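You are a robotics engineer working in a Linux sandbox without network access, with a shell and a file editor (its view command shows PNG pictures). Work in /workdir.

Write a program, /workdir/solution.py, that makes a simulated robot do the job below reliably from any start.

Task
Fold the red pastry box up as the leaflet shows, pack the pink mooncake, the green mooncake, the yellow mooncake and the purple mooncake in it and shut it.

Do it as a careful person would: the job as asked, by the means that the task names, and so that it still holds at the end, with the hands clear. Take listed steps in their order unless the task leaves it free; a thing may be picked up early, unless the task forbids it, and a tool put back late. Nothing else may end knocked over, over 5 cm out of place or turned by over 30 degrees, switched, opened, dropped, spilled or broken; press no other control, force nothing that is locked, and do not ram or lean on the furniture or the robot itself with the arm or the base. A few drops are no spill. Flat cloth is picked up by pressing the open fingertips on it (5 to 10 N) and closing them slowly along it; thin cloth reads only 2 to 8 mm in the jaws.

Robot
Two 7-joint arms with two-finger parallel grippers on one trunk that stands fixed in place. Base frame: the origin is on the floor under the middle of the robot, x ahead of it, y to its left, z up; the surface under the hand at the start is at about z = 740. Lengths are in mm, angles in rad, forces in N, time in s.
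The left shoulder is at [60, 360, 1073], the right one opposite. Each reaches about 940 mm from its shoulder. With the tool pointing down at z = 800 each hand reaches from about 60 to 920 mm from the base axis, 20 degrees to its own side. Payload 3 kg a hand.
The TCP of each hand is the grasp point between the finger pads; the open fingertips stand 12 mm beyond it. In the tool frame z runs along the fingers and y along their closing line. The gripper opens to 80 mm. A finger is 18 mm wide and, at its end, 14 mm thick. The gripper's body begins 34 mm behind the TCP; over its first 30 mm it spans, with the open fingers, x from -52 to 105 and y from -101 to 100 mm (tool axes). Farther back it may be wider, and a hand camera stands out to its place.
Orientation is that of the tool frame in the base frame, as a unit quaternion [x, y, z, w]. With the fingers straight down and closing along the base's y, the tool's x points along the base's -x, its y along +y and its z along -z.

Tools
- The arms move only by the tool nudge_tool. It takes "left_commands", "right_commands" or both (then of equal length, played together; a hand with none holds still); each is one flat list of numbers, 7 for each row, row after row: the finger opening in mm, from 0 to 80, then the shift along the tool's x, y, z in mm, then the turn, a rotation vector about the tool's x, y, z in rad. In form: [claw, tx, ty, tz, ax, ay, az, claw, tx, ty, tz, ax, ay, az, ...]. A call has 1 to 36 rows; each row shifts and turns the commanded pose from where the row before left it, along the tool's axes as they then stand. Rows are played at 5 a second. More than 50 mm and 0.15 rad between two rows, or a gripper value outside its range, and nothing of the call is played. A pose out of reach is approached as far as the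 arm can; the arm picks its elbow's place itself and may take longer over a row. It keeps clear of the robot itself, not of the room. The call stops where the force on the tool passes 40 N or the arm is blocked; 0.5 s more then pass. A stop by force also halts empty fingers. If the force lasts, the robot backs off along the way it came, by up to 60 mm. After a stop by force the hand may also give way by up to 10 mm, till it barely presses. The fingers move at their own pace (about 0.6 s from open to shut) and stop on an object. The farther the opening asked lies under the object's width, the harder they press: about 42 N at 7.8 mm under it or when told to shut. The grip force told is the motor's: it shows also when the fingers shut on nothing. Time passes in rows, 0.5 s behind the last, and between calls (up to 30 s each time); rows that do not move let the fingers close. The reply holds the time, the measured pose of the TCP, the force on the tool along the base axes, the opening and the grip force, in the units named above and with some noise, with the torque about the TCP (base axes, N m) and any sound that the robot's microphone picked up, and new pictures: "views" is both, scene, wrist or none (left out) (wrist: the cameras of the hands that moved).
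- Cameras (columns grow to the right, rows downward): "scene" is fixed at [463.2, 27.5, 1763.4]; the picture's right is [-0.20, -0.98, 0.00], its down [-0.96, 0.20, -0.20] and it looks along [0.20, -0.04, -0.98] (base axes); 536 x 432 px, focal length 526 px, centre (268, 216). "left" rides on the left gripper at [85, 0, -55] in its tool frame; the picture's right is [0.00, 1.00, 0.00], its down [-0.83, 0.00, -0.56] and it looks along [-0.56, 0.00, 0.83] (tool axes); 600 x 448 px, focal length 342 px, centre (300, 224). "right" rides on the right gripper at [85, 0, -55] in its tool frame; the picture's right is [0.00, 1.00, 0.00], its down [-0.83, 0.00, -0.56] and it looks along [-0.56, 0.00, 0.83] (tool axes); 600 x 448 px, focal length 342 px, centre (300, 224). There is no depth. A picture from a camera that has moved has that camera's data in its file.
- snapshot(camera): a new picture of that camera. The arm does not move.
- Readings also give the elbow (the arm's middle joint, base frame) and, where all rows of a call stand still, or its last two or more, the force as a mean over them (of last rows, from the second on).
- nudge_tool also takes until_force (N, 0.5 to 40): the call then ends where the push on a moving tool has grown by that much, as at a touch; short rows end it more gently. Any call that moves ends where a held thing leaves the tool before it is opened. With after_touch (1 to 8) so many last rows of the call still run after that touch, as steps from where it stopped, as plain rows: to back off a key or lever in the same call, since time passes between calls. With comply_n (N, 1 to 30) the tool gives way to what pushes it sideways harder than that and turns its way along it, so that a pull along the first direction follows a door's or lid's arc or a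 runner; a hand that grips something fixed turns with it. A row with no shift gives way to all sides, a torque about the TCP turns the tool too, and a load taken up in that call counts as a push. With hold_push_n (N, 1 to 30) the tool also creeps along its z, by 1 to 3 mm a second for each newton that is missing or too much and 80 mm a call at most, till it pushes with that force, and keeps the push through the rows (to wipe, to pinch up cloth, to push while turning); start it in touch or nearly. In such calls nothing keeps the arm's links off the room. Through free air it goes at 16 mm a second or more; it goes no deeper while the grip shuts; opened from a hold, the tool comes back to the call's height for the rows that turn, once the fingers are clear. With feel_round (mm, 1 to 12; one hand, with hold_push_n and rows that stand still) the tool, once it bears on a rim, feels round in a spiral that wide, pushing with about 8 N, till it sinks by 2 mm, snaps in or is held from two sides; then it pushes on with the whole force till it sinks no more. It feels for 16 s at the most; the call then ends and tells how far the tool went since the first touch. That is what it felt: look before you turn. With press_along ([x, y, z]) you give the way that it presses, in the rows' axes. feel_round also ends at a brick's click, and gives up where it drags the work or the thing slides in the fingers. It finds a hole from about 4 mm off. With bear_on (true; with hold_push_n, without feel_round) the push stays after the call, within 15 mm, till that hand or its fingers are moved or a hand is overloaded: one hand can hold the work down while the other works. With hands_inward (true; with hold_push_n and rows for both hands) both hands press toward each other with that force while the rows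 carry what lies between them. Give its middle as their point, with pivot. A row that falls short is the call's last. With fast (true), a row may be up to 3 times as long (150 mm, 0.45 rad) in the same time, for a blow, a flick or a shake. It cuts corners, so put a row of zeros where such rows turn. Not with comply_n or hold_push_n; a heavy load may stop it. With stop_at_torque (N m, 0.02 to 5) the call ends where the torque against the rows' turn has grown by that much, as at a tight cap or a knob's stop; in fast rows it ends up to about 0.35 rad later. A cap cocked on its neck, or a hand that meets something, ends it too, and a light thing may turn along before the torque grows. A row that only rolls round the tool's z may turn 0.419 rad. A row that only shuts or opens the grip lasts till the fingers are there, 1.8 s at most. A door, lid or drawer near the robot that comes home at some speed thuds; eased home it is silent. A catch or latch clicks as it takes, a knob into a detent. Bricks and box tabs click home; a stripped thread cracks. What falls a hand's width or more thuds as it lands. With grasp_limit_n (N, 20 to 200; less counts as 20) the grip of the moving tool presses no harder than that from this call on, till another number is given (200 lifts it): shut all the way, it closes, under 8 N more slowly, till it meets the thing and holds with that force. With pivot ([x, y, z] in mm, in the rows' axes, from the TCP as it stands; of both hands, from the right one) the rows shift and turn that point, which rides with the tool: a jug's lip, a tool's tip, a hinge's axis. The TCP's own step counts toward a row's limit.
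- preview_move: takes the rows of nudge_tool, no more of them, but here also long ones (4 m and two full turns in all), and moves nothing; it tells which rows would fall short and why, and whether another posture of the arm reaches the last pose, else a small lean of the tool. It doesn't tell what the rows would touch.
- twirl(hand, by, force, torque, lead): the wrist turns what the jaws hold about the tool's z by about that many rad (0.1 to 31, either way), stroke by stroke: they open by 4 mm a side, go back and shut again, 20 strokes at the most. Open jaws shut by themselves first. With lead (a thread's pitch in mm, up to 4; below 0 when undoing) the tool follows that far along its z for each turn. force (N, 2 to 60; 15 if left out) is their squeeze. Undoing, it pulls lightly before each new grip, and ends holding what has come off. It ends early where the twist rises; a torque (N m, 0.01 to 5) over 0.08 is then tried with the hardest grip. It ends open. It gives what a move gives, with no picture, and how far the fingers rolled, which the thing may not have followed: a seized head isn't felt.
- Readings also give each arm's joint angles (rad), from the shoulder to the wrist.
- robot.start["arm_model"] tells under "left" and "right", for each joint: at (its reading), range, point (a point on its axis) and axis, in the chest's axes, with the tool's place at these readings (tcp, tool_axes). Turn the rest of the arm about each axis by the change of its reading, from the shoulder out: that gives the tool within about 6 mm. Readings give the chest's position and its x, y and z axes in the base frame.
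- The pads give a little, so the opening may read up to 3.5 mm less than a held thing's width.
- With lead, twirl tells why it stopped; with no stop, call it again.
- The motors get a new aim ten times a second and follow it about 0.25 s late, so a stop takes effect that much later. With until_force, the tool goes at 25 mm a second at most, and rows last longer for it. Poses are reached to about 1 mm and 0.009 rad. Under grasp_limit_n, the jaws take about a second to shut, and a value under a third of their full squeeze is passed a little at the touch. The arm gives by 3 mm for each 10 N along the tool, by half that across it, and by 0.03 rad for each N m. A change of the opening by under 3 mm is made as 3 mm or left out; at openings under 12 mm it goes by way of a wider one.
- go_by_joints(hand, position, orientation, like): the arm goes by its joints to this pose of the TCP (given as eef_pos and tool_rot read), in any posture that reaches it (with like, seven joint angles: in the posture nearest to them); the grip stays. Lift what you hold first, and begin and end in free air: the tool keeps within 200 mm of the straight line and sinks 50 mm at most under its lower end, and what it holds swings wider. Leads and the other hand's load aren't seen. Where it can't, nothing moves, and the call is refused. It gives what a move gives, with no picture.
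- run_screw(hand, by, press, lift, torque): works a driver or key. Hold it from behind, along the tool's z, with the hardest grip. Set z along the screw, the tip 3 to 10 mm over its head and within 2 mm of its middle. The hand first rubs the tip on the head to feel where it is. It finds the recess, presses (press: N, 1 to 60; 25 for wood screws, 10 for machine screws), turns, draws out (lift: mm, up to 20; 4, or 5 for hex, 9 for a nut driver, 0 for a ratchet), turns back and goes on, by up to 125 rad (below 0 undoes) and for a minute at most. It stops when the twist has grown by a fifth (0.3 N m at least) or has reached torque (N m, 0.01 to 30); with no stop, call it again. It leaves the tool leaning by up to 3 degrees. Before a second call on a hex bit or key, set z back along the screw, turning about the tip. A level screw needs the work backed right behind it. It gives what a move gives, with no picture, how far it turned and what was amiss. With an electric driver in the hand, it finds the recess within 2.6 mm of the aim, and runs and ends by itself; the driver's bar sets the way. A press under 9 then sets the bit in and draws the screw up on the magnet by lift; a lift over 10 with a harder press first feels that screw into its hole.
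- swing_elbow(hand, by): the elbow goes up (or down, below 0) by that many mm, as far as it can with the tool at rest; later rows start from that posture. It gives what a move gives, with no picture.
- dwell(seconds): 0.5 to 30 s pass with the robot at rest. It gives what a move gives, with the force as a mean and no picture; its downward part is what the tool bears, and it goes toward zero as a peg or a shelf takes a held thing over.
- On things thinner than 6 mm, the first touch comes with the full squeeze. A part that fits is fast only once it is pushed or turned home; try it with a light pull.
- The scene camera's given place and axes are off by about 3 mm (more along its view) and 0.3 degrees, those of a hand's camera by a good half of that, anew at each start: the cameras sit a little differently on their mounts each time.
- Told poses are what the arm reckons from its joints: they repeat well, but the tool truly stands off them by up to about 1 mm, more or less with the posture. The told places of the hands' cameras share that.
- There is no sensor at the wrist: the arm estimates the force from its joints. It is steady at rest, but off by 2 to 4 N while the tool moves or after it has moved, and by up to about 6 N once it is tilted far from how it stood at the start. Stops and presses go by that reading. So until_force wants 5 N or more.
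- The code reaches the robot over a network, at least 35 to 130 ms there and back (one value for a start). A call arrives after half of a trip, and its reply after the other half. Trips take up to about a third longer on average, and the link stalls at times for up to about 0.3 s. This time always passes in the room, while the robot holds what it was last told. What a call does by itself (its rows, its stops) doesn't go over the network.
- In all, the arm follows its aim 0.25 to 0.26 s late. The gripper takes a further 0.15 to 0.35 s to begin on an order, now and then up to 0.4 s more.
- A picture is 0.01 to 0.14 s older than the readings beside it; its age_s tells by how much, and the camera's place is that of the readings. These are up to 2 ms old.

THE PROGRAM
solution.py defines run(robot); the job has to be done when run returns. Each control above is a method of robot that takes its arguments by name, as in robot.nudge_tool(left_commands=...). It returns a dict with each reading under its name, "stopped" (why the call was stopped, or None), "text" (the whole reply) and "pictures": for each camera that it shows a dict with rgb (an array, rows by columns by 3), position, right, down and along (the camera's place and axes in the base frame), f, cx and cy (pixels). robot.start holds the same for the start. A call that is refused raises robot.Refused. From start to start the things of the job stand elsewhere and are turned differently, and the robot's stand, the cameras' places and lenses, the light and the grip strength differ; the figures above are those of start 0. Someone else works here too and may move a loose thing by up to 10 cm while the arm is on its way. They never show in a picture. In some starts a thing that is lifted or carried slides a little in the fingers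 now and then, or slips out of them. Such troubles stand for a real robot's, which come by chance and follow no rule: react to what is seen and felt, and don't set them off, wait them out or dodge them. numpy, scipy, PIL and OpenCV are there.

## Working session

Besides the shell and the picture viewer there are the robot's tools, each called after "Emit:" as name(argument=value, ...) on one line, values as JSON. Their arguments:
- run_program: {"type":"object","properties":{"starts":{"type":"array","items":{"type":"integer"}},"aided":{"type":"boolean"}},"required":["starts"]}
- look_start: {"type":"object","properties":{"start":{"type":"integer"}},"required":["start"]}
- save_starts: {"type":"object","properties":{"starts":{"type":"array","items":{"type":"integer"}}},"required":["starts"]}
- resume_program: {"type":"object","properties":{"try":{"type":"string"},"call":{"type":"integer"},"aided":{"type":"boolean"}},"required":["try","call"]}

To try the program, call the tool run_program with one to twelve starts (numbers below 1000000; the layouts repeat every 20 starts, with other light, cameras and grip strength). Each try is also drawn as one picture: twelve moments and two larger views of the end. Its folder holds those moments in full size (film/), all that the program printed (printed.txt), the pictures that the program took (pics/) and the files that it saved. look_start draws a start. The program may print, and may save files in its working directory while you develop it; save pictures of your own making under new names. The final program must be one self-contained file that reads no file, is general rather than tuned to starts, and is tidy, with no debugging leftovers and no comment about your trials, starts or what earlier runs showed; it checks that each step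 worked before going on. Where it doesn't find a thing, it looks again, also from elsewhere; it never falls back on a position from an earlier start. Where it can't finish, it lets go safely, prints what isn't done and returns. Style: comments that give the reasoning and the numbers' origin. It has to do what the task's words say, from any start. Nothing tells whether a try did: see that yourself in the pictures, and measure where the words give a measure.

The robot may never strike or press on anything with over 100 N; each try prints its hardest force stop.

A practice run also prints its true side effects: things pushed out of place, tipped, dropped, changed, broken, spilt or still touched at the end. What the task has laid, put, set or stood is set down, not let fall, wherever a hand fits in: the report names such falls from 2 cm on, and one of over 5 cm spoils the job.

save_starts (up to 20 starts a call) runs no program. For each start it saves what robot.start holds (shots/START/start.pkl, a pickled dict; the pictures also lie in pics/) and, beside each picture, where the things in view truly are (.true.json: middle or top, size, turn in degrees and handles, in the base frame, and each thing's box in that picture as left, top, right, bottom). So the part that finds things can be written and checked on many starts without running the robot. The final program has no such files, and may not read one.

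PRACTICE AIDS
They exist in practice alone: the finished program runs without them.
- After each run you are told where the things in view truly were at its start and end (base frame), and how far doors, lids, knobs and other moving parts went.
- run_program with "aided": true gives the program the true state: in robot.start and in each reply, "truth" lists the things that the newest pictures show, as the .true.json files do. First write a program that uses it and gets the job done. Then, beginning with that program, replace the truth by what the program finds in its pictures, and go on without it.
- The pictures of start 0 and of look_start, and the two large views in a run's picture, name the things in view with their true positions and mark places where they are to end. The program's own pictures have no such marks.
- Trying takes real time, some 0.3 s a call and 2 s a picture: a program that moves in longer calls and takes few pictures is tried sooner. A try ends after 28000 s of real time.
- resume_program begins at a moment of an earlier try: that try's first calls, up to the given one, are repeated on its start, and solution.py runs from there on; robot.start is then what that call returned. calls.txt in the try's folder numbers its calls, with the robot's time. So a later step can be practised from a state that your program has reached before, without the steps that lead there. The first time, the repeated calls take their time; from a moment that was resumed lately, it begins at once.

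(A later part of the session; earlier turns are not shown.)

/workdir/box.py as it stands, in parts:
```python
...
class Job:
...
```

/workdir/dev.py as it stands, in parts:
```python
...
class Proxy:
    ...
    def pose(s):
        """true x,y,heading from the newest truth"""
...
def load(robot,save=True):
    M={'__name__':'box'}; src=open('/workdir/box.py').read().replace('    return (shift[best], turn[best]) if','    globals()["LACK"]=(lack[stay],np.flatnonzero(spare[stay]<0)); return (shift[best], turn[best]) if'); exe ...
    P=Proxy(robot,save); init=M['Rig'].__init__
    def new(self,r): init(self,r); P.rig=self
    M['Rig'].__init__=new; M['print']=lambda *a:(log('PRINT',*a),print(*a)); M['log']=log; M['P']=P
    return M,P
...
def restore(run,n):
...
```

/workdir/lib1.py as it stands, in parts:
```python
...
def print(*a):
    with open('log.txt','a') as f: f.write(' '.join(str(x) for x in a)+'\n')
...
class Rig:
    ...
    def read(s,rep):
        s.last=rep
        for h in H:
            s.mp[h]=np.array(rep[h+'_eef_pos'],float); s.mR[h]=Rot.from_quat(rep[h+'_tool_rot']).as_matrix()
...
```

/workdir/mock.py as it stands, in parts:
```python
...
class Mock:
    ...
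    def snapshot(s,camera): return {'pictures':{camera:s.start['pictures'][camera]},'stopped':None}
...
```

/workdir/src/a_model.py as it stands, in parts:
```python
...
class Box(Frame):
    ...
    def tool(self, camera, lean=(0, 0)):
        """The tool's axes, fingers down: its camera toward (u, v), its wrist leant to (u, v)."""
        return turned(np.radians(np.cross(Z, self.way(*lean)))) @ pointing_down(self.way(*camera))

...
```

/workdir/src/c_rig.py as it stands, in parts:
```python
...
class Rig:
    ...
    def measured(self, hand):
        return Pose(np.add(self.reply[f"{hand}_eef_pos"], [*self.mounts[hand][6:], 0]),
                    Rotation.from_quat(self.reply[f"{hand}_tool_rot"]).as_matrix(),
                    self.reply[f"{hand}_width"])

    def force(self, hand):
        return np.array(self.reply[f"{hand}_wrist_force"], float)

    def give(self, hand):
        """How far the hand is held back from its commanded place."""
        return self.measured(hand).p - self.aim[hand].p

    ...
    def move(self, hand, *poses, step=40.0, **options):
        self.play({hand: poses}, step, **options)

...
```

```bash
cd /workdir && cat > solution.py <<'E'
import sys; sys.path.insert(0,'/workdir')
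import dev,numpy as np
def run(robot):
    M,P=dev.load(robot,False); Job=M['Job']; job=Job(P); dev.restore('061_start9',158)(M,P,job); rig=job.rig; Z=M['Z']; front=job.box.front
    P.snapshot(camera='left')
    astride=lambda v,z,w: job.box.pose((0,v,z),job.box.tool((-1,0)),w)
    # commanded pose as it was
    rig.aim[front]=astride(-77,14,0)
    rig.move(front,*[astride(-78,14,11)]*2)
    rig.move(front,*[astride(-78,14,11)]*2)
    for z in (11,9,7,5,3,1.5,0):
        rig.move(front,astride(-78,z,11),step=1.5)
        if 'click' in rig.heard: break
    else:
        rig.move(front,astride(-78,0,0))
    rig.move(front,astride(-78,0,20))
    rig.move(front,astride(-78,90,30))
E
```

```text
(no output)
```

Emit:
resume_program(try="061_start9", call=158, aided=true)

```text
start 9: the program ran to its end; ended at 364 s after 13 calls; force stops 0; side effects: none; picture: runs/064_start9/film.png
truly, at the start (base frame, mm): red pastry box middle [562.0, 203.0, 750.0], turned -179.0 degrees; pink mooncake middle [457.0, 459.0, 760.0], turned 132.0 degrees; red pastry box inside top [562.0, 201.0, 752.0], turned -179.0 degrees; green mooncake middle [543.0, -248.0, 760.0], turned -122.0 degrees; yellow mooncake middle [664.0, 446.0, 760.0], turned -27.0 degrees; purple mooncake middle [618.0, -170.0, 760.0], turned -161.0 degrees; red pastry box right lid wing middle [471.0, -12.0, 750.0], turned to 0.0 degrees (shut 90.0, open 0.0); red pastry box lid middle [564.0, -8.0, 750.0], turned to 0.0 degrees (shut 90.0, open 0.0); red pastry box lid flap middle [565.0, -106.0, 750.0], turned to 0.0 degrees (shut 90.0, open 0.0); red pastry box right back ear middle [460.0, 95.0, 750.0], turned to 0.0 degrees (shut 90.0, open 0.0); red pastry box right front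 ear middle [458.0, 310.0, 750.0], turned to -0.0 degrees (shut 90.0, open 0.0); red pastry box back wall middle [563.0, 95.0, 750.0], turned to -0.0 degrees (shut 90.0, open 0.0); red pastry box left lid wing middle [656.0, -11.0, 750.0], turned to 0.0 degrees (shut 90.0, open 0.0); maple pastry board middle [563.0, 109.0, 744.0], turned -89.0 degrees; red pastry box wall top middle [560.0, 341.0, 750.0], turned to -0.0 degrees (shut 90.0, open 0.0); red pastry box right side middle [459.0, 202.0, 750.0], turned to -0.0 degrees (shut 90.0, open 0.0)
truly, at the end (base frame, mm): red pastry box middle [556.0, 206.0, 750.0], turned 180.0 degrees; pink mooncake middle [457.0, 459.0, 760.0], turned 132.0 degrees; red pastry box inside top [556.0, 204.0, 752.0], turned 180.0 degrees; yellow mooncake middle [664.0, 446.0, 760.0], turned -27.0 degrees; red pastry box wall top middle [557.0, 285.0, 805.0], turned to 69.6 degrees (shut 90.0, open 0.0); red pastry box inner wall middle [557.0, 281.0, 780.0], turned to 108.9 degrees (shut 90.0, open 0.0); red pastry box front wall middle [557.0, 288.0, 777.0], turned to 89.8 degrees (shut 90.0, open 0.0); red pastry box right front ear middle [510.0, 285.0, 777.0], turned to 89.6 degrees (shut 90.0, open 0.0); red pastry box left front ear middle [604.0, 284.0, 777.0], turned to 89.6 degrees (shut 90.0, open 0.0); red pastry box left back ear middle [603.0, 122.0, 777.0], turned to 79.8 degrees (shut 90.0, open 0.0); red pastry box left side middle [633.0, 206.0, 777.0], turned to 89.9 degrees (shut 90.0, open 0.0); red pastry box right side middle [480.0, 207.0, 777.0], turned to 90.3 degrees (shut 90.0, open 0.0); maple pastry board middle [563.0, 109.0, 744.0], turned -89.0 degrees; red pastry box back wall middle [555.0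, 98.0, 750.0], turned to -0.0 degrees (shut 90.0, open 0.0); red pastry box lid middle [554.0, -5.0, 750.0], turned to 0.0 degrees (shut 90.0, open 0.0); pastry box leaflet middle [880.0, 162.0, 873.0], turned -99.0 degrees
truly, parts that move: red pastry box right lid wing turns from 90 (shut) to 0 (open) degrees: 0 at the start, 0 to 0.1 on the way, 0.1 at the end; red pastry box lid turns from 90 (shut) to 0 (open) degrees: 0 at the start, 0 to 6.8 on the way, 0 at the end; red pastry box lid flap turns from 90 (shut) to 0 (open) degrees: 0 at the start, 0 to 0.1 on the way, 0.1 at the end; red pastry box right back ear turns from 90 (shut) to 0 (open) degrees: 0 at the start, -52.1 to 145.1 on the way, 81.9 at the end; red pastry box right front ear turns from 90 (shut) to 0 (open) degrees: -0 at the start, -51.8 to 143.5 on the way, 89.6 at the end; red pastry box back wall turns from 90 (shut) to 0 (open) degrees: -0 at the start, -3.5 to 1.9 on the way, -0 at the end; red pastry box left lid wing turns from 90 (shut) to 0 (open) degrees: 0 at the start, 0 to 0.1 on the way, 0.1 at the end; red pastry box wall top turns from 90 (shut) to 0 (open) degrees: -0 at the start, -0 to 97.8 on the way, 69.6 at the end
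```

```bash
cd /workdir && ./lg
```

```text
/workdir/runs/064_start9/
159  t0 left | IW=110 WT=70 FW=90 rFE=90 lFE=90 rBE=82 lBE=80 rS=90 lS=90 box=554,204,751,180,t0 gr=543,-248,760,t0 ye=664,446,760,t0 pu=618,-170,760,t0
160  t350 l e0,-1,0 F1,0,3 w10.2/5.3 | box=554,206,751,180,t0
161  t352 l e0,-1,-1 F1,1,2 w14.6/2.2 | IW=103 box=554,208,751,180,t0
162  t353 l e0,0,0 F-1,0,3 w10.4/5.2 | IW=109 box=555,206,750,180,t0
163  t355 l e0,-1,2 F-1,0,7 | 
164  t356 l e0,-1,4 F-1,2,11 | 
165  t357 l e0,-1,6 F-2,2,16 | 
166  t358 l e0,-1,8 F-4,2,21 | 
167  t359 l e0,-1,9 F-5,3,23 | 
168  t360 l e1,-1,11 F-7,3,28 | 
169  t361 l e1,-1,11 F-7,4,27 w10.0/43.7 | 
170  t362 l e1,-1,11 F0,0,5 | 
171  t364 l e-1,-1,-1 F1,1,2 | 
```

```bash
cd /workdir && grep -n -B3 -A2 "click" runs/0[0-5]*/log.txt | cut -c1-210 | sed 's/runs\///; s/\/log.txt//' | head -70
```

```text
026_start3-5-[]
026_start3-6-down t=187 l e0,0,7 F-6,7,19 (r d[-0.3  0.   0. ] F[ 2.2 -2.9 20.9]) | IW=104 WT=76
026_start3-7-[]
026_start3:8:down t=188 l e0,0,8 F-6,6,23 (r d[-0.3 -0.1  0. ] F[ 2.3 -2.7 20.8]) heard=click, click | IW=100 WT=80
026_start3:9:['heard: click, click']
026_start3-10-down t=189 l e0,0,11 F-8,8,28 (r d[-0.2 -0.1  0. ] F[ 2.7 -2.8 20.5]) | 
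026_start3-11-[]
--
057_start3-54-138 front_wall:1064 t291 r e-1,1,1 F0,-1,1 | 
057_start3-55-139 front_wall:1069 t292 l e1,-2,5 F-5,0,14 w9.2/20.7 | 
057_start3-56-140 front_wall:1069 t293 l e1,-2,8 F-7,1,19 w9.2/20.8 | IW=106 WT=75
057_start3:57:141 front_wall:1069 t294 l e1,-2,9 F-9,1,23 w9.5/21.0 heard=click, click | IW=100 WT=80
057_start3-58-142 front_wall:1077 t296 l e1,-2,2 F-2,-1,7 | IW=97 WT=82
057_start3-59-143 front_wall:1078 t298 l e1,-2,11 F-9,-1,25 | IW=89 WT=90
```

```bash
cd /workdir && python3 - <<'E'
import pickle,cv2,numpy as np
V=pickle.load(open('runs/064_start9/v159.pkl','rb')) if 0 else None
E
ls runs/064_start9/pics runs/061_start9/pics | tr '\n' ' ' | cut -c1-900; python3 - <<'E'
import cv2,glob,pickle,numpy as np
d='/workdir/runs/061_start9'
fs=sorted(glob.glob(d+'/v0[01]*.pkl')); print([f[-8:] for f in fs])
V=pickle.load(open(fs[5],'rb')); im=V['pic']['rgb'][::-1,::-1,::-1]; print(V['cam'])
cv2.imwrite('/workdir/v/a.png',cv2.resize(np.ascontiguousarray(im),None,fx=1.8,fy=1.8,interpolation=cv2.INTER_CUBIC))
E
```

```text
runs/061_start9/pics: 000_left.json 000_left.png 000_right.json 000_right.png 000_scene.json 000_scene.png 002_scene.json 002_scene.png 003_left.json 003_left.png 004_right.json 004_right.png 007_left.json 007_left.png 008_right.json 008_right.png 010_left.json 010_left.png 011_right.json 011_right.png 014_left.json 014_left.png 015_right.json 015_right.png 021_left.json 021_left.png 039_left.json 039_left.png 057_left.json 057_left.png 062_left.json 062_left.png 063_right.json 063_right.png 074_left.json 074_left.png 075_right.json 075_right.png 081_left.json 081_left.png 099_left.json 099_left.png 107_left.json 107_left.png 112_left.json 112_left.png 113_right.json 113_right.png 119_left.json 119_left.png 129_left.json 129_left.png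 138_left.json 138_left.png 143_left.json 143_left.png 144_right.json 144_right.png 150_right.json 150_right.png 159_right.json 159_right.png 168_right.json 
['v002.pkl', 'v003.pkl', 'v004.pkl', 'v006.pkl', 'v007.pkl', 'v009.pkl', 'v010.pkl', 'v012.pkl', 'v013.pkl', 'v018.pkl']
left
```

View /workdir/v/a.png

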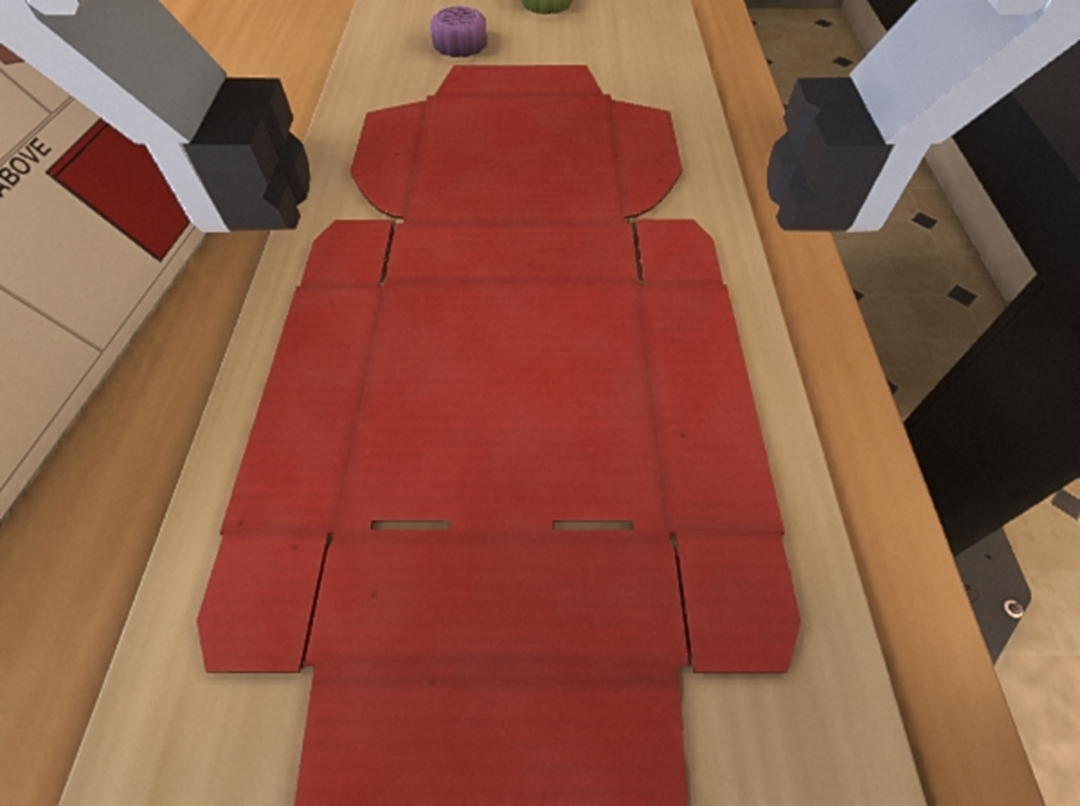

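```bash
cd /workdir && cat runs/026_start3/log.txt | cut -c1-150 | grep -v "^\[" ; cat runs/026_start3/solution.py; grep -h "IW=" runs/02[3-9]*/log.txt runs/03*/log.txt | cut -c1-140 | tail -22
```

```text
    s left | IW=109 WT=71 FW=90 rFE=90 rBE=80 lBE=81 rS=90 lS=90 box=549,111,750,179,t0
down t=185 l e0,0,2 F-2,5,5 (r d[0. 0. 0.] F[ 2.2 -2.9 21.3]) | 
down t=186 l e0,0,4 F-4,6,13 (r d[0. 0. 0.] F[ 2.5 -2.6 21. ]) | 
down t=187 l e0,0,7 F-6,7,19 (r d[-0.3  0.   0. ] F[ 2.2 -2.9 20.9]) | IW=104 WT=76
down t=188 l e0,0,8 F-6,6,23 (r d[-0.3 -0.1  0. ] F[ 2.3 -2.7 20.8]) heard=click, click | IW=100 WT=80
down t=189 l e0,0,11 F-8,8,28 (r d[-0.2 -0.1  0. ] F[ 2.7 -2.8 20.5]) | 
open t=191 l e0,-1,-1 F1,0,-2 w24.3,0.0 (r d[-0.2 -0.1  0. ] F[ 1.5 -3.4 20.3]) | IW=98
import sys
sys.path.insert(0,'/workdir')
from job import *
def run(robot):
    g=Rig(robot); F='left'; L='right'; b=Box([549,111],179); g.goon=1; g.other=1; g.snap(F,'s')
    R=b.R((-1,0)); sg=np.sign(R[:,1]@b.v)
    for z in (12,9,6,3,0):
        g.go(F,b.pose((0,-78,z),R,0),step=1.5,tag='down'); g.snap(F)
        print([l for l in g.last['text'].split('\n') if not l.startswith(('left','right','chest','t:'))])
    g.go(F,*[b.pose((0,-78,14),R,24)]*4,b.pose((0,-78,90),R,24),tag='open'); g.snap(F); g.snap()
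close t=181 l e0,1,-2 F2,-4,-1 w27.3,1.7 (r d[0.4 0.4 0. ] F[ 0.1 -3.1 21.8]) | IW=61
close t=182 l e0,2,-1 F-1,2,1 (r d[ 0.5  0.8 -0.4] F[ 1.7 -3.  21.9]) | IW=95 WT=74 box=549,111,750,179,t0
close t=184 l e0,3,-1 F-1,4,2 (r d[ 0.5  0.8 -0.3] F[ 2.  -2.9 21.4]) | IW=109 WT=71
    s left | IW=109 WT=71 FW=90 rFE=90 rBE=80 lBE=81 rS=90 lS=90 box=549,111,750,179,t0
down t=187 l e0,0,7 F-6,7,19 (r d[-0.3  0.   0. ] F[ 2.2 -2.9 20.9]) | IW=104 WT=76
down t=188 l e0,0,8 F-6,6,23 (r d[-0.3 -0.1  0. ] F[ 2.3 -2.7 20.8]) heard=click, click | IW=100 WT=80
open t=191 l e0,-1,-1 F1,0,-2 w24.3,0.0 (r d[-0.2 -0.1  0. ] F[ 1.5 -3.4 20.3]) | IW=98
    s left | IW=98 WT=81 FW=90 rFE=90 rBE=80 lBE=81 rS=90 lS=90 box=549,111,751,179,t0
press t=195 l e1,-1,12 F-10,1,30 w30.5,0.1 | IW=89 WT=90
    s left | IW=98 WT=81 FW=90 rFE=90 rBE=80 lBE=81 rS=90 lS=90 box=549,111,751,179,t0
press t=195 l e1,-2,12 F-10,1,28 w30.5,0.0 | IW=90 WT=90
     scene | IW=90 WT=90 FW=90 rFE=90 rBE=80 lBE=81 rS=90 lS=91 box=548,111,750,179,t0
     scene | IW=90 WT=90 FW=90 rFE=90 rBE=80 lBE=81 rS=90 lS=91 box=548,111,750,179,t0
     scene | IW=90 WT=90 FW=90 rFE=90 lBE=81 rS=90 lS=91 box=547,109,750,179,t0
     scene | IW=90 lW=94 rW=95 rBE=80 lBE=81 box=547,109,750,179,t0
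     scene | IW=90 lW=94 rW=95 rBE=80 lBE=81 box=547,109,750,179,t0
     scene | IW=90 lW=94 rW=95 rBE=80 lBE=81 box=547,109,750,179,t0
above t=265 l e-1,0,0 F0,0,-1 | IW=90
above t=306 l e0,0,1 F0,-1,-1 w59.7,0.2 | IW=90
     scene | IW=90 WT=90
     scene | IW=90 WT=90
     right | IW=90 lFE=90
```

```bash
cd /workdir && cat > solution.py <<'E'
import sys; sys.path.insert(0,'/workdir')
import dev,numpy as np
def run(robot):
    M,P=dev.load(robot,False); Job=M['Job']; job=Job(P); dev.restore('061_start9',158)(M,P,job); rig=job.rig; Z=M['Z']; front=job.box.front
    P.snapshot(camera='left')
    astride=lambda v,z,w: job.box.pose((0,v,z),job.box.tool((-1,0)),w)
    rig.aim[front]=astride(-77,14,0)
    def go(v,z,w,step=1.5):
        rig.move(front,astride(v,z,w),step=step)
        print('z%g w%g: z%.1f w%.1f/%.0f F%.0f'%(z,w,z+rig.give(front)[2],rig.measured(front).w,rig.reply[front+'_grasp_force'],rig.force(front)[2]),*[P.T[k]['now'] for k in ('FW','WT','IW')],rig.heard); rig.heard=''
    go(-77,14,0)
    go(-77,14,18); go(-77,14,13)
    for z in (10,7,4): go(-77,z,13)
    go(-77,4,10)
    for z in (1,-2,-3.5): go(-77,z,10)
    go(-77,-3.5,20)
    go(-77,14,20)
    go(-77,90,30,20)
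E
```

```text
(no output)
```

Emit:
resume_program(try="061_start9", call=158, aided=true)

```text
start 9: the program ran to its end; ended at 365 s after 14 calls; force stops 0; side effects: none; picture: runs/065_start9/film.png
truly, at the start (base frame, mm): red pastry box middle [562.0, 203.0, 750.0], turned -179.0 degrees; pink mooncake middle [457.0, 459.0, 760.0], turned 132.0 degrees; red pastry box inside top [562.0, 201.0, 752.0], turned -179.0 degrees; green mooncake middle [543.0, -248.0, 760.0], turned -122.0 degrees; yellow mooncake middle [664.0, 446.0, 760.0], turned -27.0 degrees; purple mooncake middle [618.0, -170.0, 760.0], turned -161.0 degrees; red pastry box right lid wing middle [471.0, -12.0, 750.0], turned to 0.0 degrees (shut 90.0, open 0.0); red pastry box lid middle [564.0, -8.0, 750.0], turned to 0.0 degrees (shut 90.0, open 0.0); red pastry box lid flap middle [565.0, -106.0, 750.0], turned to 0.0 degrees (shut 90.0, open 0.0); red pastry box right back ear middle [460.0, 95.0, 750.0], turned to 0.0 degrees (shut 90.0, open 0.0); red pastry box right front ear middle [458.0, 310.0, 750.0], turned to -0.0 degrees (shut 90.0, open 0.0); red pastry box back wall middle [563.0, 95.0, 750.0], turned to -0.0 degrees (shut 90.0, open 0.0); red pastry box left lid wing middle [656.0, -11.0, 750.0], turned to 0.0 degrees (shut 90.0, open 0.0); maple pastry board middle [563.0, 109.0, 744.0], turned -89.0 degrees; red pastry box wall top middle [560.0, 341.0, 750.0], turned to -0.0 degrees (shut 90.0, open 0.0); red pastry box right side middle [459.0, 202.0, 750.0], turned to -0.0 degrees (shut 90.0, open 0.0)
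truly, at the end (base frame, mm): red pastry box middle [555.0, 204.0, 751.0], turned 180.0 degrees; pink mooncake middle [457.0, 459.0, 760.0], turned 132.0 degrees; red pastry box inside top [555.0, 203.0, 752.0], turned 180.0 degrees; yellow mooncake middle [665.0, 446.0, 760.0], turned -27.0 degrees; red pastry box wall top middle [555.0, 283.0, 803.0], turned to 90.9 degrees (shut 90.0, open 0.0); red pastry box front wall middle [555.0, 286.0, 777.0], turned to 89.5 degrees (shut 90.0, open 0.0); red pastry box inner wall middle [555.0, 279.0, 777.0], turned to 88.3 degrees (shut 90.0, open 0.0); red pastry box right front ear middle [508.0, 283.0, 777.0], turned to 89.6 degrees (shut 90.0, open 0.0); red pastry box left front ear middle [603.0, 283.0, 777.0], turned to 89.6 degrees (shut 90.0, open 0.0); red pastry box left back ear middle [602.0, 121.0, 777.0], turned to 79.9 degrees (shut 90.0, open 0.0); red pastry box left side middle [631.0, 204.0, 777.0], turned to 89.8 degrees (shut 90.0, open 0.0); red pastry box right side middle [478.0, 205.0, 777.0], turned to 90.4 degrees (shut 90.0, open 0.0); maple pastry board middle [563.0, 109.0, 744.0], turned -89.0 degrees; red pastry box back wall middle [554.0, 96.0, 751.0], turned to -0.0 degrees (shut 90.0, open 0.0); red pastry box lid middle [553.0, -7.0, 750.0], turned to 0.0 degrees (shut 90.0, open 0.0); pastry box leaflet middle [880.0, 162.0, 873.0], turned -99.0 degrees
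truly, parts that move: red pastry box right lid wing turns from 90 (shut) to 0 (open) degrees: 0 at the start, 0 to 0 on the way, 0 at the end; red pastry box lid turns from 90 (shut) to 0 (open) degrees: 0 at the start, 0 to 0.1 on the way, 0 at the end; red pastry box lid flap turns from 90 (shut) to 0 (open) degrees: 0 at the start, 0 to 0 on the way, 0 at the end; red pastry box right back ear turns from 90 (shut) to 0 (open) degrees: 0 at the start, 0 to 82.5 on the way, 82.5 at the end; red pastry box right front ear turns from 90 (shut) to 0 (open) degrees: -0 at the start, -0 to 89.6 on the way, 89.6 at the end; red pastry box back wall turns from 90 (shut) to 0 (open) degrees: -0 at the start, -0.1 to -0 on the way, -0 at the end; red pastry box left lid wing turns from 90 (shut) to 0 (open) degrees: 0 at the start, 0 to 0 on the way, 0 at the end; red pastry box wall top turns from 90 (shut) to 0 (open) degrees: -0 at the start, -0 to 90.9 on the way, 90.9 at the end
z14 w0: z15.4 w9.0/44 F7 90.0 70.3 109.8 
z14 w18: z15.4 w18.0/0 F1 89.8 69.8 108.4 
z14 w13: z15.5 w13.2/0 F1 89.8 69.8 108.4 
z10 w13: z10.8 w13.2/0 F4 89.8 69.8 108.4 
z7 w13: z10.7 w13.2/0 F12 89.8 69.9 108.2 
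z4 w13: z10.6 w13.2/0 F20 89.8 70.1 108.0 
z4 w10: z10.4 w9.2/38 F19 90.0 72.5 107.7 
z1 w10: z10.3 w9.2/39 F25 90.0 72.7 107.5 
z-2 w10: z10.3 w9.2/39 F32 90.0 73.2 107.0 
z-3.5 w10: z10.1 w9.2/39 F34 90.0 74.2 106.0 
z-3.5 w20: z10.2 w20.2/0 F0 89.7 75.1 103.9 
z14 w20: z14.1 w20.2/0 F1 89.5 90.9 88.3 click, click
z90 w30: z90.2 w30.2/0 F0 89.5 90.9 88.3
```

```bash
cd /workdir && cat > solution.py <<'E'
import sys; sys.path.insert(0,'/workdir')
import dev,numpy as np
def run(robot):
    M,P=dev.load(robot,False); Job=M['Job']; job=Job(P); dev.restore('061_start0',137)(M,P,job); rig=job.rig; Z=M['Z']; front=job.box.front
    P.snapshot(camera=front)
    astride=lambda v,z,w: job.box.pose((0,v,z),job.box.tool((-1,0)),w)
    rig.aim[front]=astride(-77,14,0)
    def go(v,z,w,step=1.5):
        rig.move(front,astride(v,z,w),step=step)
        print('z%g w%g: z%.1f w%.1f/%.0f F%.0f'%(z,w,z+rig.give(front)[2],rig.measured(front).w,rig.reply[front+'_grasp_force'],rig.force(front)[2]),*[P.T[k]['now'] for k in ('FW','WT','IW')],rig.heard); rig.heard=''
    go(-77,7,0); go(-77,14,0)
    go(-77,14,13)
    for z in (7,4,2.5,1,-.5,-2,-3.5,-5): go(-77,z,13)
    go(-77,14,13,4);go(-77,14,20)
    go(-77,90,30,20)
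E
```

```text
(no output)
```

Emit:
resume_program(try="061_start0", call=137, aided=true)

```text
start 0: the program ran to its end; ended at 322 s after 15 calls; force stops 0; side effects: none; picture: runs/066_start0/film.png
truly, at the start (base frame, mm): red pastry box middle [637.0, -46.0, 750.0], turned -17.0 degrees; pink mooncake middle [537.0, 374.0, 760.0], turned -48.0 degrees; red pastry box inside top [637.0, -44.0, 752.0], turned -17.0 degrees; green mooncake middle [658.0, -292.0, 760.0], turned 19.0 degrees; yellow mooncake middle [760.0, 357.0, 760.0], turned -165.0 degrees; purple mooncake middle [766.0, -270.0, 760.0], turned 64.0 degrees; red pastry box inner wall middle [588.0, -206.0, 750.0], turned to 0.0 degrees (shut 90.0, open 0.0); red pastry box wall top middle [597.0, -178.0, 750.0], turned to -0.0 degrees (shut 90.0, open 0.0); red pastry box front wall middle [605.0, -149.0, 750.0], turned to -0.0 degrees (shut 90.0, open 0.0); red pastry box left lid wing middle [610.0, 187.0, 750.0], turned to 0.0 degrees (shut 90.0, open 0.0); red pastry box right front ear middle [704.0, -178.0, 750.0], turned to -0.0 degrees (shut 90.0, open 0.0); red pastry box lid flap middle [726.0, 251.0, 750.0], turned to 0.0 degrees (shut 90.0, open 0.0); red pastry box left front ear middle [507.0, -119.0, 750.0], turned to -0.0 degrees (shut 90.0, open 0.0); red pastry box lid middle [698.0, 157.0, 750.0], turned to 0.0 degrees (shut 90.0, open 0.0); red pastry box left back ear middle [569.0, 87.0, 750.0], turned to 0.0 degrees (shut 90.0, open 0.0); red pastry box right side middle [736.0, -75.0, 750.0], turned to -0.0 degrees (shut 90.0, open 0.0)
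truly, at the end (base frame, mm): red pastry box middle [623.0, -39.0, 750.0], turned -16.0 degrees; pink mooncake middle [538.0, 374.0, 760.0], turned -48.0 degrees; red pastry box inside top [624.0, -38.0, 752.0], turned -16.0 degrees; green mooncake middle [658.0, -292.0, 760.0], turned 19.0 degrees; yellow mooncake middle [760.0, 357.0, 760.0], turned -165.0 degrees; purple mooncake middle [766.0, -270.0, 760.0], turned 64.0 degrees; red pastry box inner wall middle [600.0, -124.0, 804.0], turned to 65.1 degrees (shut 90.0, open 0.0); red pastry box wall top middle [593.0, -149.0, 795.0], turned to 51.0 degrees (shut 90.0, open 0.0); red pastry box front wall middle [597.0, -134.0, 771.0], turned to 51.5 degrees (shut 90.0, open 0.0); red pastry box left front ear middle [556.0, -103.0, 777.0], turned to 87.1 degrees (shut 90.0, open 0.0); red pastry box right back ear middle [692.0, 27.0, 779.0], turned to 82.1 degrees (shut 90.0, open 0.0); red pastry box right side middle [698.0, -60.0, 777.0], turned to 86.9 degrees (shut 90.0, open 0.0); maple pastry board middle [653.0, 8.0, 744.0], turned -88.0 degrees; red pastry box left side middle [549.0, -19.0, 777.0], turned to 89.8 degrees (shut 90.0, open 0.0); red pastry box back wall middle [652.0, 65.0, 751.0], turned to 0.1 degrees (shut 90.0, open 0.0); red pastry box left back ear middle [599.0, 53.0, 777.0], turned to 81.7 degrees (shut 90.0, open 0.0)
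truly, parts that move: red pastry box inner wall turns from 90 (shut) to 0 (open) degrees: 0 at the start, 0 to 110.8 on the way, 65.1 at the end; red pastry box wall top turns from 90 (shut) to 0 (open) degrees: -0 at the start, -0.1 to 97.3 on the way, 51 at the end; red pastry box front wall turns from 90 (shut) to 0 (open) degrees: -0 at the start, -1.1 to 90.6 on the way, 51.5 at the end; red pastry box left lid wing turns from 90 (shut) to 0 (open) degrees: 0 at the start, 0 to 0.1 on the way, 0.1 at the end; red pastry box right front ear turns from 90 (shut) to 0 (open) degrees: -0 at the start, -9.4 to 143.5 on the way, 84.9 at the end; red pastry box lid flap turns from 90 (shut) to 0 (open) degrees: 0 at the start, 0 to 0 on the way, 0 at the end; red pastry box left front ear turns from 90 (shut) to 0 (open) degrees: -0 at the start, -46.8 to 142.9 on the way, 87.1 at the end; red pastry box lid turns from 90 (shut) to 0 (open) degrees: 0 at the start, 0 to 0.6 on the way, -0 at the end
z7 w0: z16.2 w9.0/42 F23 90.0 69.4 110.7 
z14 w0: z16.1 w9.0/42 F6 90.0 69.6 110.5 
z14 w13: z16.2 w14.0/4 F3 89.4 71.4 102.0 
z7 w13: z12.1 w14.2/5 F10 89.4 71.3 102.3 
z4 w13: z12.0 w14.2/5 F19 89.4 71.4 102.3 
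z2.5 w13: z12.0 w14.5/5 F22 89.4 71.4 102.3 
z1 w13: z12.0 w14.2/5 F24 89.4 71.4 102.2 
z-0.5 w13: z11.9 w14.5/6 F28 89.4 71.5 102.2 
z-2 w13: z11.9 w14.5/5 F31 89.4 71.5 102.1 
z-3.5 w13: z11.9 w14.5/6 F35 89.4 71.6 102.1 
z-5 w13: z11.9 w14.5/6 F37 89.4 71.6 102.0 
z14 w13: z13.8 w14.2/5 F2 89.4 71.3 102.3 
z14 w20: z14.3 w19.5/0 F2 89.7 69.7 107.0 
z90 w30: z90.8 w29.5/0 F-0 51.5 51.0 65.1
```

```bash
cd /workdir && python3 - <<'E'
s=open('solution.py').read()
i=s.index("    go(-77,7,0)")
s=s[:i].replace("def go(v,z,w,step=1.5):","def go(v,z,w,step=1.5,**k):").replace("step=step)","step=step,**k)")+'''    go(-77,14,14); go(-77,14,0,grasp_limit_n=20); go(-77,14,0)
    for z in (9,6,3):
        go(-77,z,0)
    go(-77,14,0,4); go(-77,14,13)
    go(-77,4,13,3); go(-77,4,0); go(-77,2,0); go(-77,14,0,4); go(-77,14,14)
    for z in (4,2,0,-2,-4): go(-77,z,14)
    go(-77,14,14,4);go(-77,14,20)
    go(-77,90,30,20)
'''
open('solution.py','w').write(s)
E
```

```text
(no output)
```

Emit:
resume_program(try="061_start0", call=137, aided=true)

```text
start 0: the program ran to its end; ended at 331 s after 22 calls; force stops 0; side effects: none; picture: runs/067_start0/film.png
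truly, at the start (base frame, mm): red pastry box middle [637.0, -46.0, 750.0], turned -17.0 degrees; pink mooncake middle [537.0, 374.0, 760.0], turned -48.0 degrees; red pastry box inside top [637.0, -44.0, 752.0], turned -17.0 degrees; green mooncake middle [658.0, -292.0, 760.0], turned 19.0 degrees; yellow mooncake middle [760.0, 357.0, 760.0], turned -165.0 degrees; purple mooncake middle [766.0, -270.0, 760.0], turned 64.0 degrees; red pastry box inner wall middle [588.0, -206.0, 750.0], turned to 0.0 degrees (shut 90.0, open 0.0); red pastry box wall top middle [597.0, -178.0, 750.0], turned to -0.0 degrees (shut 90.0, open 0.0); red pastry box front wall middle [605.0, -149.0, 750.0], turned to -0.0 degrees (shut 90.0, open 0.0); red pastry box left lid wing middle [610.0, 187.0, 750.0], turned to 0.0 degrees (shut 90.0, open 0.0); red pastry box right front ear middle [704.0, -178.0, 750.0], turned to -0.0 degrees (shut 90.0, open 0.0); red pastry box lid flap middle [726.0, 251.0, 750.0], turned to 0.0 degrees (shut 90.0, open 0.0); red pastry box left front ear middle [507.0, -119.0, 750.0], turned to -0.0 degrees (shut 90.0, open 0.0); red pastry box lid middle [698.0, 157.0, 750.0], turned to 0.0 degrees (shut 90.0, open 0.0); red pastry box left back ear middle [569.0, 87.0, 750.0], turned to 0.0 degrees (shut 90.0, open 0.0); red pastry box right side middle [736.0, -75.0, 750.0], turned to -0.0 degrees (shut 90.0, open 0.0)
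truly, at the end (base frame, mm): red pastry box middle [622.0, -45.0, 750.0], turned -15.0 degrees; red pastry box inside top [622.0, -43.0, 752.0], turned -15.0 degrees; green mooncake middle [658.0, -292.0, 760.0], turned 19.0 degrees; yellow mooncake middle [760.0, 357.0, 760.0], turned -165.0 degrees; purple mooncake middle [766.0, -270.0, 760.0], turned 64.0 degrees; red pastry box wall top middle [601.0, -121.0, 804.0], turned to 88.9 degrees (shut 90.0, open 0.0); red pastry box inner wall middle [602.0, -117.0, 777.0], turned to 90.3 degrees (shut 90.0, open 0.0); red pastry box front wall middle [600.0, -124.0, 777.0], turned to 89.5 degrees (shut 90.0, open 0.0); red pastry box left front ear middle [556.0, -108.0, 777.0], turned to 89.6 degrees (shut 90.0, open 0.0); red pastry box right back ear middle [690.0, 22.0, 777.0], turned to 82.2 degrees (shut 90.0, open 0.0); red pastry box right side middle [696.0, -65.0, 777.0], turned to 89.7 degrees (shut 90.0, open 0.0); red pastry box left side middle [548.0, -24.0, 777.0], turned to 90.2 degrees (shut 90.0, open 0.0); maple pastry board middle [653.0, 8.0, 744.0], turned -88.0 degrees; red pastry box back wall middle [651.0, 60.0, 750.0], turned to -0.0 degrees (shut 90.0, open 0.0); red pastry box left back ear middle [598.0, 47.0, 777.0], turned to 81.8 degrees (shut 90.0, open 0.0); red pastry box lid middle [678.0, 159.0, 750.0], turned to 0.0 degrees (shut 90.0, open 0.0)
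truly, parts that move: red pastry box inner wall turns from 90 (shut) to 0 (open) degrees: 0 at the start, 0 to 110.7 on the way, 90.3 at the end; red pastry box wall top turns from 90 (shut) to 0 (open) degrees: -0 at the start, -0 to 88.9 on the way, 88.9 at the end; red pastry box front wall turns from 90 (shut) to 0 (open) degrees: -0 at the start, -0 to 90.5 on the way, 89.5 at the end; red pastry box left lid wing turns from 90 (shut) to 0 (open) degrees: 0 at the start, 0 to 0 on the way, 0 at the end; red pastry box right front ear turns from 90 (shut) to 0 (open) degrees: -0 at the start, -0 to -0 on the way, -0 at the end; red pastry box lid flap turns from 90 (shut) to 0 (open) degrees: 0 at the start, 0 to 0 on the way, 0 at the end; red pastry box left front ear turns from 90 (shut) to 0 (open) degrees: -0 at the start, -0 to 90.1 on the way, 89.6 at the end; red pastry box lid turns from 90 (shut) to 0 (open) degrees: 0 at the start, 0 to 0.2 on the way, 0 at the end
z14 w14: z16.2 w14.5/2 F3 89.3 71.9 101.2 
z14 w0: z16.5 w9.2/20 F3 90.0 70.8 109.3 
z14 w0: z16.5 w9.2/20 F3 90.0 70.9 109.2 
z9 w0: z16.2 w9.2/19 F17 90.0 71.1 109.1 
z6 w0: z15.9 w9.2/20 F23 90.0 73.9 106.3 
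z3 w0: z14.9 w9.5/21 F27 90.0 80.1 100.3 click, click
z14 w0: z14.5 w9.5/20 F3 89.8 80.1 100.3 
z14 w13: z14.5 w13.5/0 F2 89.6 79.6 99.4 
z4 w13: z10.7 w13.5/0 F16 90.5 80.5 98.7 
z4 w0: z10.5 w9.5/23 F15 89.6 83.0 97.5 
z2 w0: z10.7 w9.5/23 F20 89.6 83.0 97.5 
z14 w0: z14.4 w9.5/24 F1 89.6 83.0 97.5 
z14 w14: z14.4 w14.5/0 F1 89.5 82.3 96.8 
z4 w14: z10.7 w14.5/0 F13 90.5 82.5 96.7 
z2 w14: z10.0 w14.5/0 F17 90.5 87.3 91.9 
z0 w14: z9.8 w14.5/0 F19 90.5 88.7 90.5 
z-2 w14: z9.8 w14.5/0 F24 90.5 88.8 90.4 
z-4 w14: z9.8 w14.5/0 F28 90.5 88.9 90.3 
z14 w14: z15.1 w14.5/0 F0 89.5 88.9 90.3 
z14 w20: z15.1 w20.5/0 F0 89.5 88.9 90.3 
z90 w30: z90.5 w30.5/0 F-1 89.5 88.9 90.3
```

```bash
cd /workdir && ./st 061_start5 15 52; grep -E "FIT|STEP|PLAN [-0-9]|w4[0-9]\.[0-9]/" runs/061_start5/log.txt | awk '/STEP 6/,/STEP 15/' | cut -c1-110 | grep -vE "FIT moved [0-9.]+ err [^ ]+ $|(pack|travel)[<:]"
```

```text
/workdir/runs/061_start5
STEP 15 shutting the box call 420
421 travel<overview:606 t790 l e0,1,0 F1,0,2 r e0,-1,0 F3,0,-1 | 
FIT moved 0.1 err 0.4,1.6,0.1 
424 travel<pin:606 t795 l e1,0,0 F2,1,-1 r e1,-2,-1 F4,0,0 | 
425 hold<pin:618 t796 l e0,1,0 F4,1,1 | 
426 hold<pin:621 t797 l e0,1,5 F-1,0,12 | 
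427 hold<pin:623 t798 l e1,2,8 F-1,2,22 w60.0/0.6 | 
FIT moved 2.7 err 1.1,4.2,0.0 
429 travel<back_wall:606 t801 (l e1,1,7 F0,1,20 r e-1,-1,0 F2,0,0 | 
430 back_wall<shut:1298 t802 (l e1,2,7 F3,1,19 r e-1,-1,1 F-1,-1,3 w2.9/23.1 | rW=91
431 back_wall<shut:1299 t806 (l e1,3,7 F4,2,18 r e0,-3,0 F0,-5,1 w2.9/23.0 | LID=-5 box=545,68,752,181,t1 pu=520,41,766,t1
432 dwell<back_wall:540 t809 (l e1,3,7 F4,3,18 | 
433 back_wall<shut:1301 t810 (l e1,2,7 F3,2,18 r e0,0,0 F2,-2,2 | BW=16 box=545,68,750,181,t0 pu=520,41,763,t0
434 back_wall<shut:1302 t811 (l e1,2,7 F3,2,18 r e0,-1,1 F3,-2,2 | LID=-3
435 travel<raise_lid:606 t814 (l e1,2,7 F4,2,18 r e1,-1,0 F4,1,1 | 
436 travel<raise_lid:606 t817 (l e1,2,7 F4,2,18 r e0,0,0 F2,0,-3 | 
437 raise_lid<shut:1310 t818 (l e1,2,7 F4,1,18 r e-1,-1,0 F2,0,-3 | 
438 raise_lid<shut:1310 t818 (l e1,2,7 F4,2,18 r e-1,-1,0 F2,0,-3 | 
439 raise_lid<shut:1310 t819 (l e1,2,7 F4,1,18 r e-1,-1,0 F2,-1,-3 | 
440 raise_lid<shut:1310 t820 (l e1,2,7 F4,2,18 r e0,-1,-1 F1,-1,-3 | 
441 raise_lid<shut:1310 t821 (l e1,2,7 F4,2,18 r e-1,-1,0 F1,-1,-2 | 
442 raise_lid<shut:1310 t822 (l e1,2,7 F4,1,18 r e-1,-1,0 F1,-1,-2 | 
443 raise_lid<shut:1310 t822 (l e1,2,7 F4,2,18 r e0,-3,0 F1,-4,-2 | 
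444 raise_lid<shut:1329 t826 (l e1,2,7 F3,1,18 r e0,-1,0 F4,1,-1 | LID=10
445 raise_lid<shut:1331 t830 (l e1,2,7 F3,1,18 r e-1,-1,0 F4,0,-2 | LID=52 BW=91
446 lower_lid<shut:1351 t833 (l e1,2,7 F3,1,18 r e0,-1,0 F4,1,-1 | 
447 lower_lid<shut:1352 t835 (l e1,2,7 F4,1,17 r e1,-1,8 F-2,-2,20 w77.3/0.0 | rBE=89 lBE=89 LID=59 BW=82
448 lower_lid<shut:1353 t836 (l e1,2,7 F5,1,16 r e1,-1,12 F-3,-2,27 w76.3/0.1 | BW=87
449 lower_lid<shut:1354 t838 l e-1,0,0 F4,-3,0 (r e1,-1,11 F-2,-2,27 | 
450 lower_lid<shut:1355 t840 r e1,-1,11 F0,-1,24 w77.8/0.1 | LID=69
451 lower_lid<shut:1357 t843 l e-1,0,1 F2,1,3 (r e2,-2,11 F-1,-2,24 | FL=91 LID=71
452 lower_lid<shut:1358 t845 l e-1,0,0 F1,0,2 r e2,-1,10 F-1,-1,23 w78.5/0.0 | LID=76
453 lower_lid<shut:1360 t847 l e-1,0,0 F2,-1,1 (r e2,-1,10 F0,-1,23 | FL=74
454 lower_lid<shut:1361 t850 r e2,1,10 F3,0,22 w78.7/0.1 | FL=26 LID=90
455 dwell<lower_lid:540 t854 (r e2,1,10 F3,2,21 | gr=572,40,763,t0
456 lower_lid<shut:1363 t856 r e2,1,10 F5,4,18 w78.7/0.0 | FL=43 box=545,68,755,181,t3 pi=573,92,769,t3 gr=572,39,766,t3 ye=520,91,769,t3 pu=520,40,76
457 lower_lid<shut:1364 t857 r e-1,-1,-1 F4,0,-1 | FL=47 LID=79 box=544,65,750,181,t0 pi=571,90,763,t0 gr=570,37,763,t0 ye=519,89,763,t0 pu=519,37,763
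458 dwell<shut:540 t863 | 
459 travel<look:606 t867 l e-1,1,0 F-1,0,0 r e0,-1,0 F5,-1,0 | LID=54
461 look<shut:828 t0 right | BW=51
FIT moved 7.5 err 0.6,0.2,-0.2 lid -3(54)
PRINT shutting the box: the lid does not stay shut
462 let_go:1386 t869 l e0,1,0 F0,0,0 | 
463 let_go:1387 t870 l e0,1,0 F0,0,0 | 
464 let_go:1386 t871 r e0,-1,0 F5,-1,0 | 
465 let_go:1387 t872 r e0,-1,0 F5,-1,0 | 
466 travel<overview:606 t876 l e0,1,1 F0,0,1 r e1,-1,1 F4,1,0 | 
FIT moved 0.5 err 0.5,0.6,0.1 
469 travel<pin:606 t882 l e-1,1,-1 F1,0,2 r e0,-1,0 F3,0,2 | 
470 hold<pin:618 t883 l e0,1,0 F2,-2,1 | 
471 hold<pin:621 t884 l e1,0,5 F1,-1,14 | 
472 hold<pin:623 t885 l e1,0,8 F0,0,22 | 
STEP 6 setting the back ears call 207
STEP 7 the near lid wing call 227
FIT moved 7.3 err 1.1,0.3,-0.0 near wing 100(97)
STEP 8 the far lid wing call 249
PLAN -40,-10,-1deg lack 19.26617372152282 [7]
FIT moved 4.0 err 1.9,0.2,0.1 far wing 100(94)
STEP 9 the lid's flap call 283
FIT moved 1.0 err 2.0,0.6,-0.0 flap 73(74)
STEP 10 placing the box for packing call 305
PLAN 0,20,-2deg lack 6.842852464900929 [30]
STEP 11 packing the pink mooncake call 318
STEP 12 packing the green mooncake call 343
STEP 13 packing the yellow mooncake call 370
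STEP 14 packing the purple mooncake call 395
STEP 15 shutting the box call 420
```

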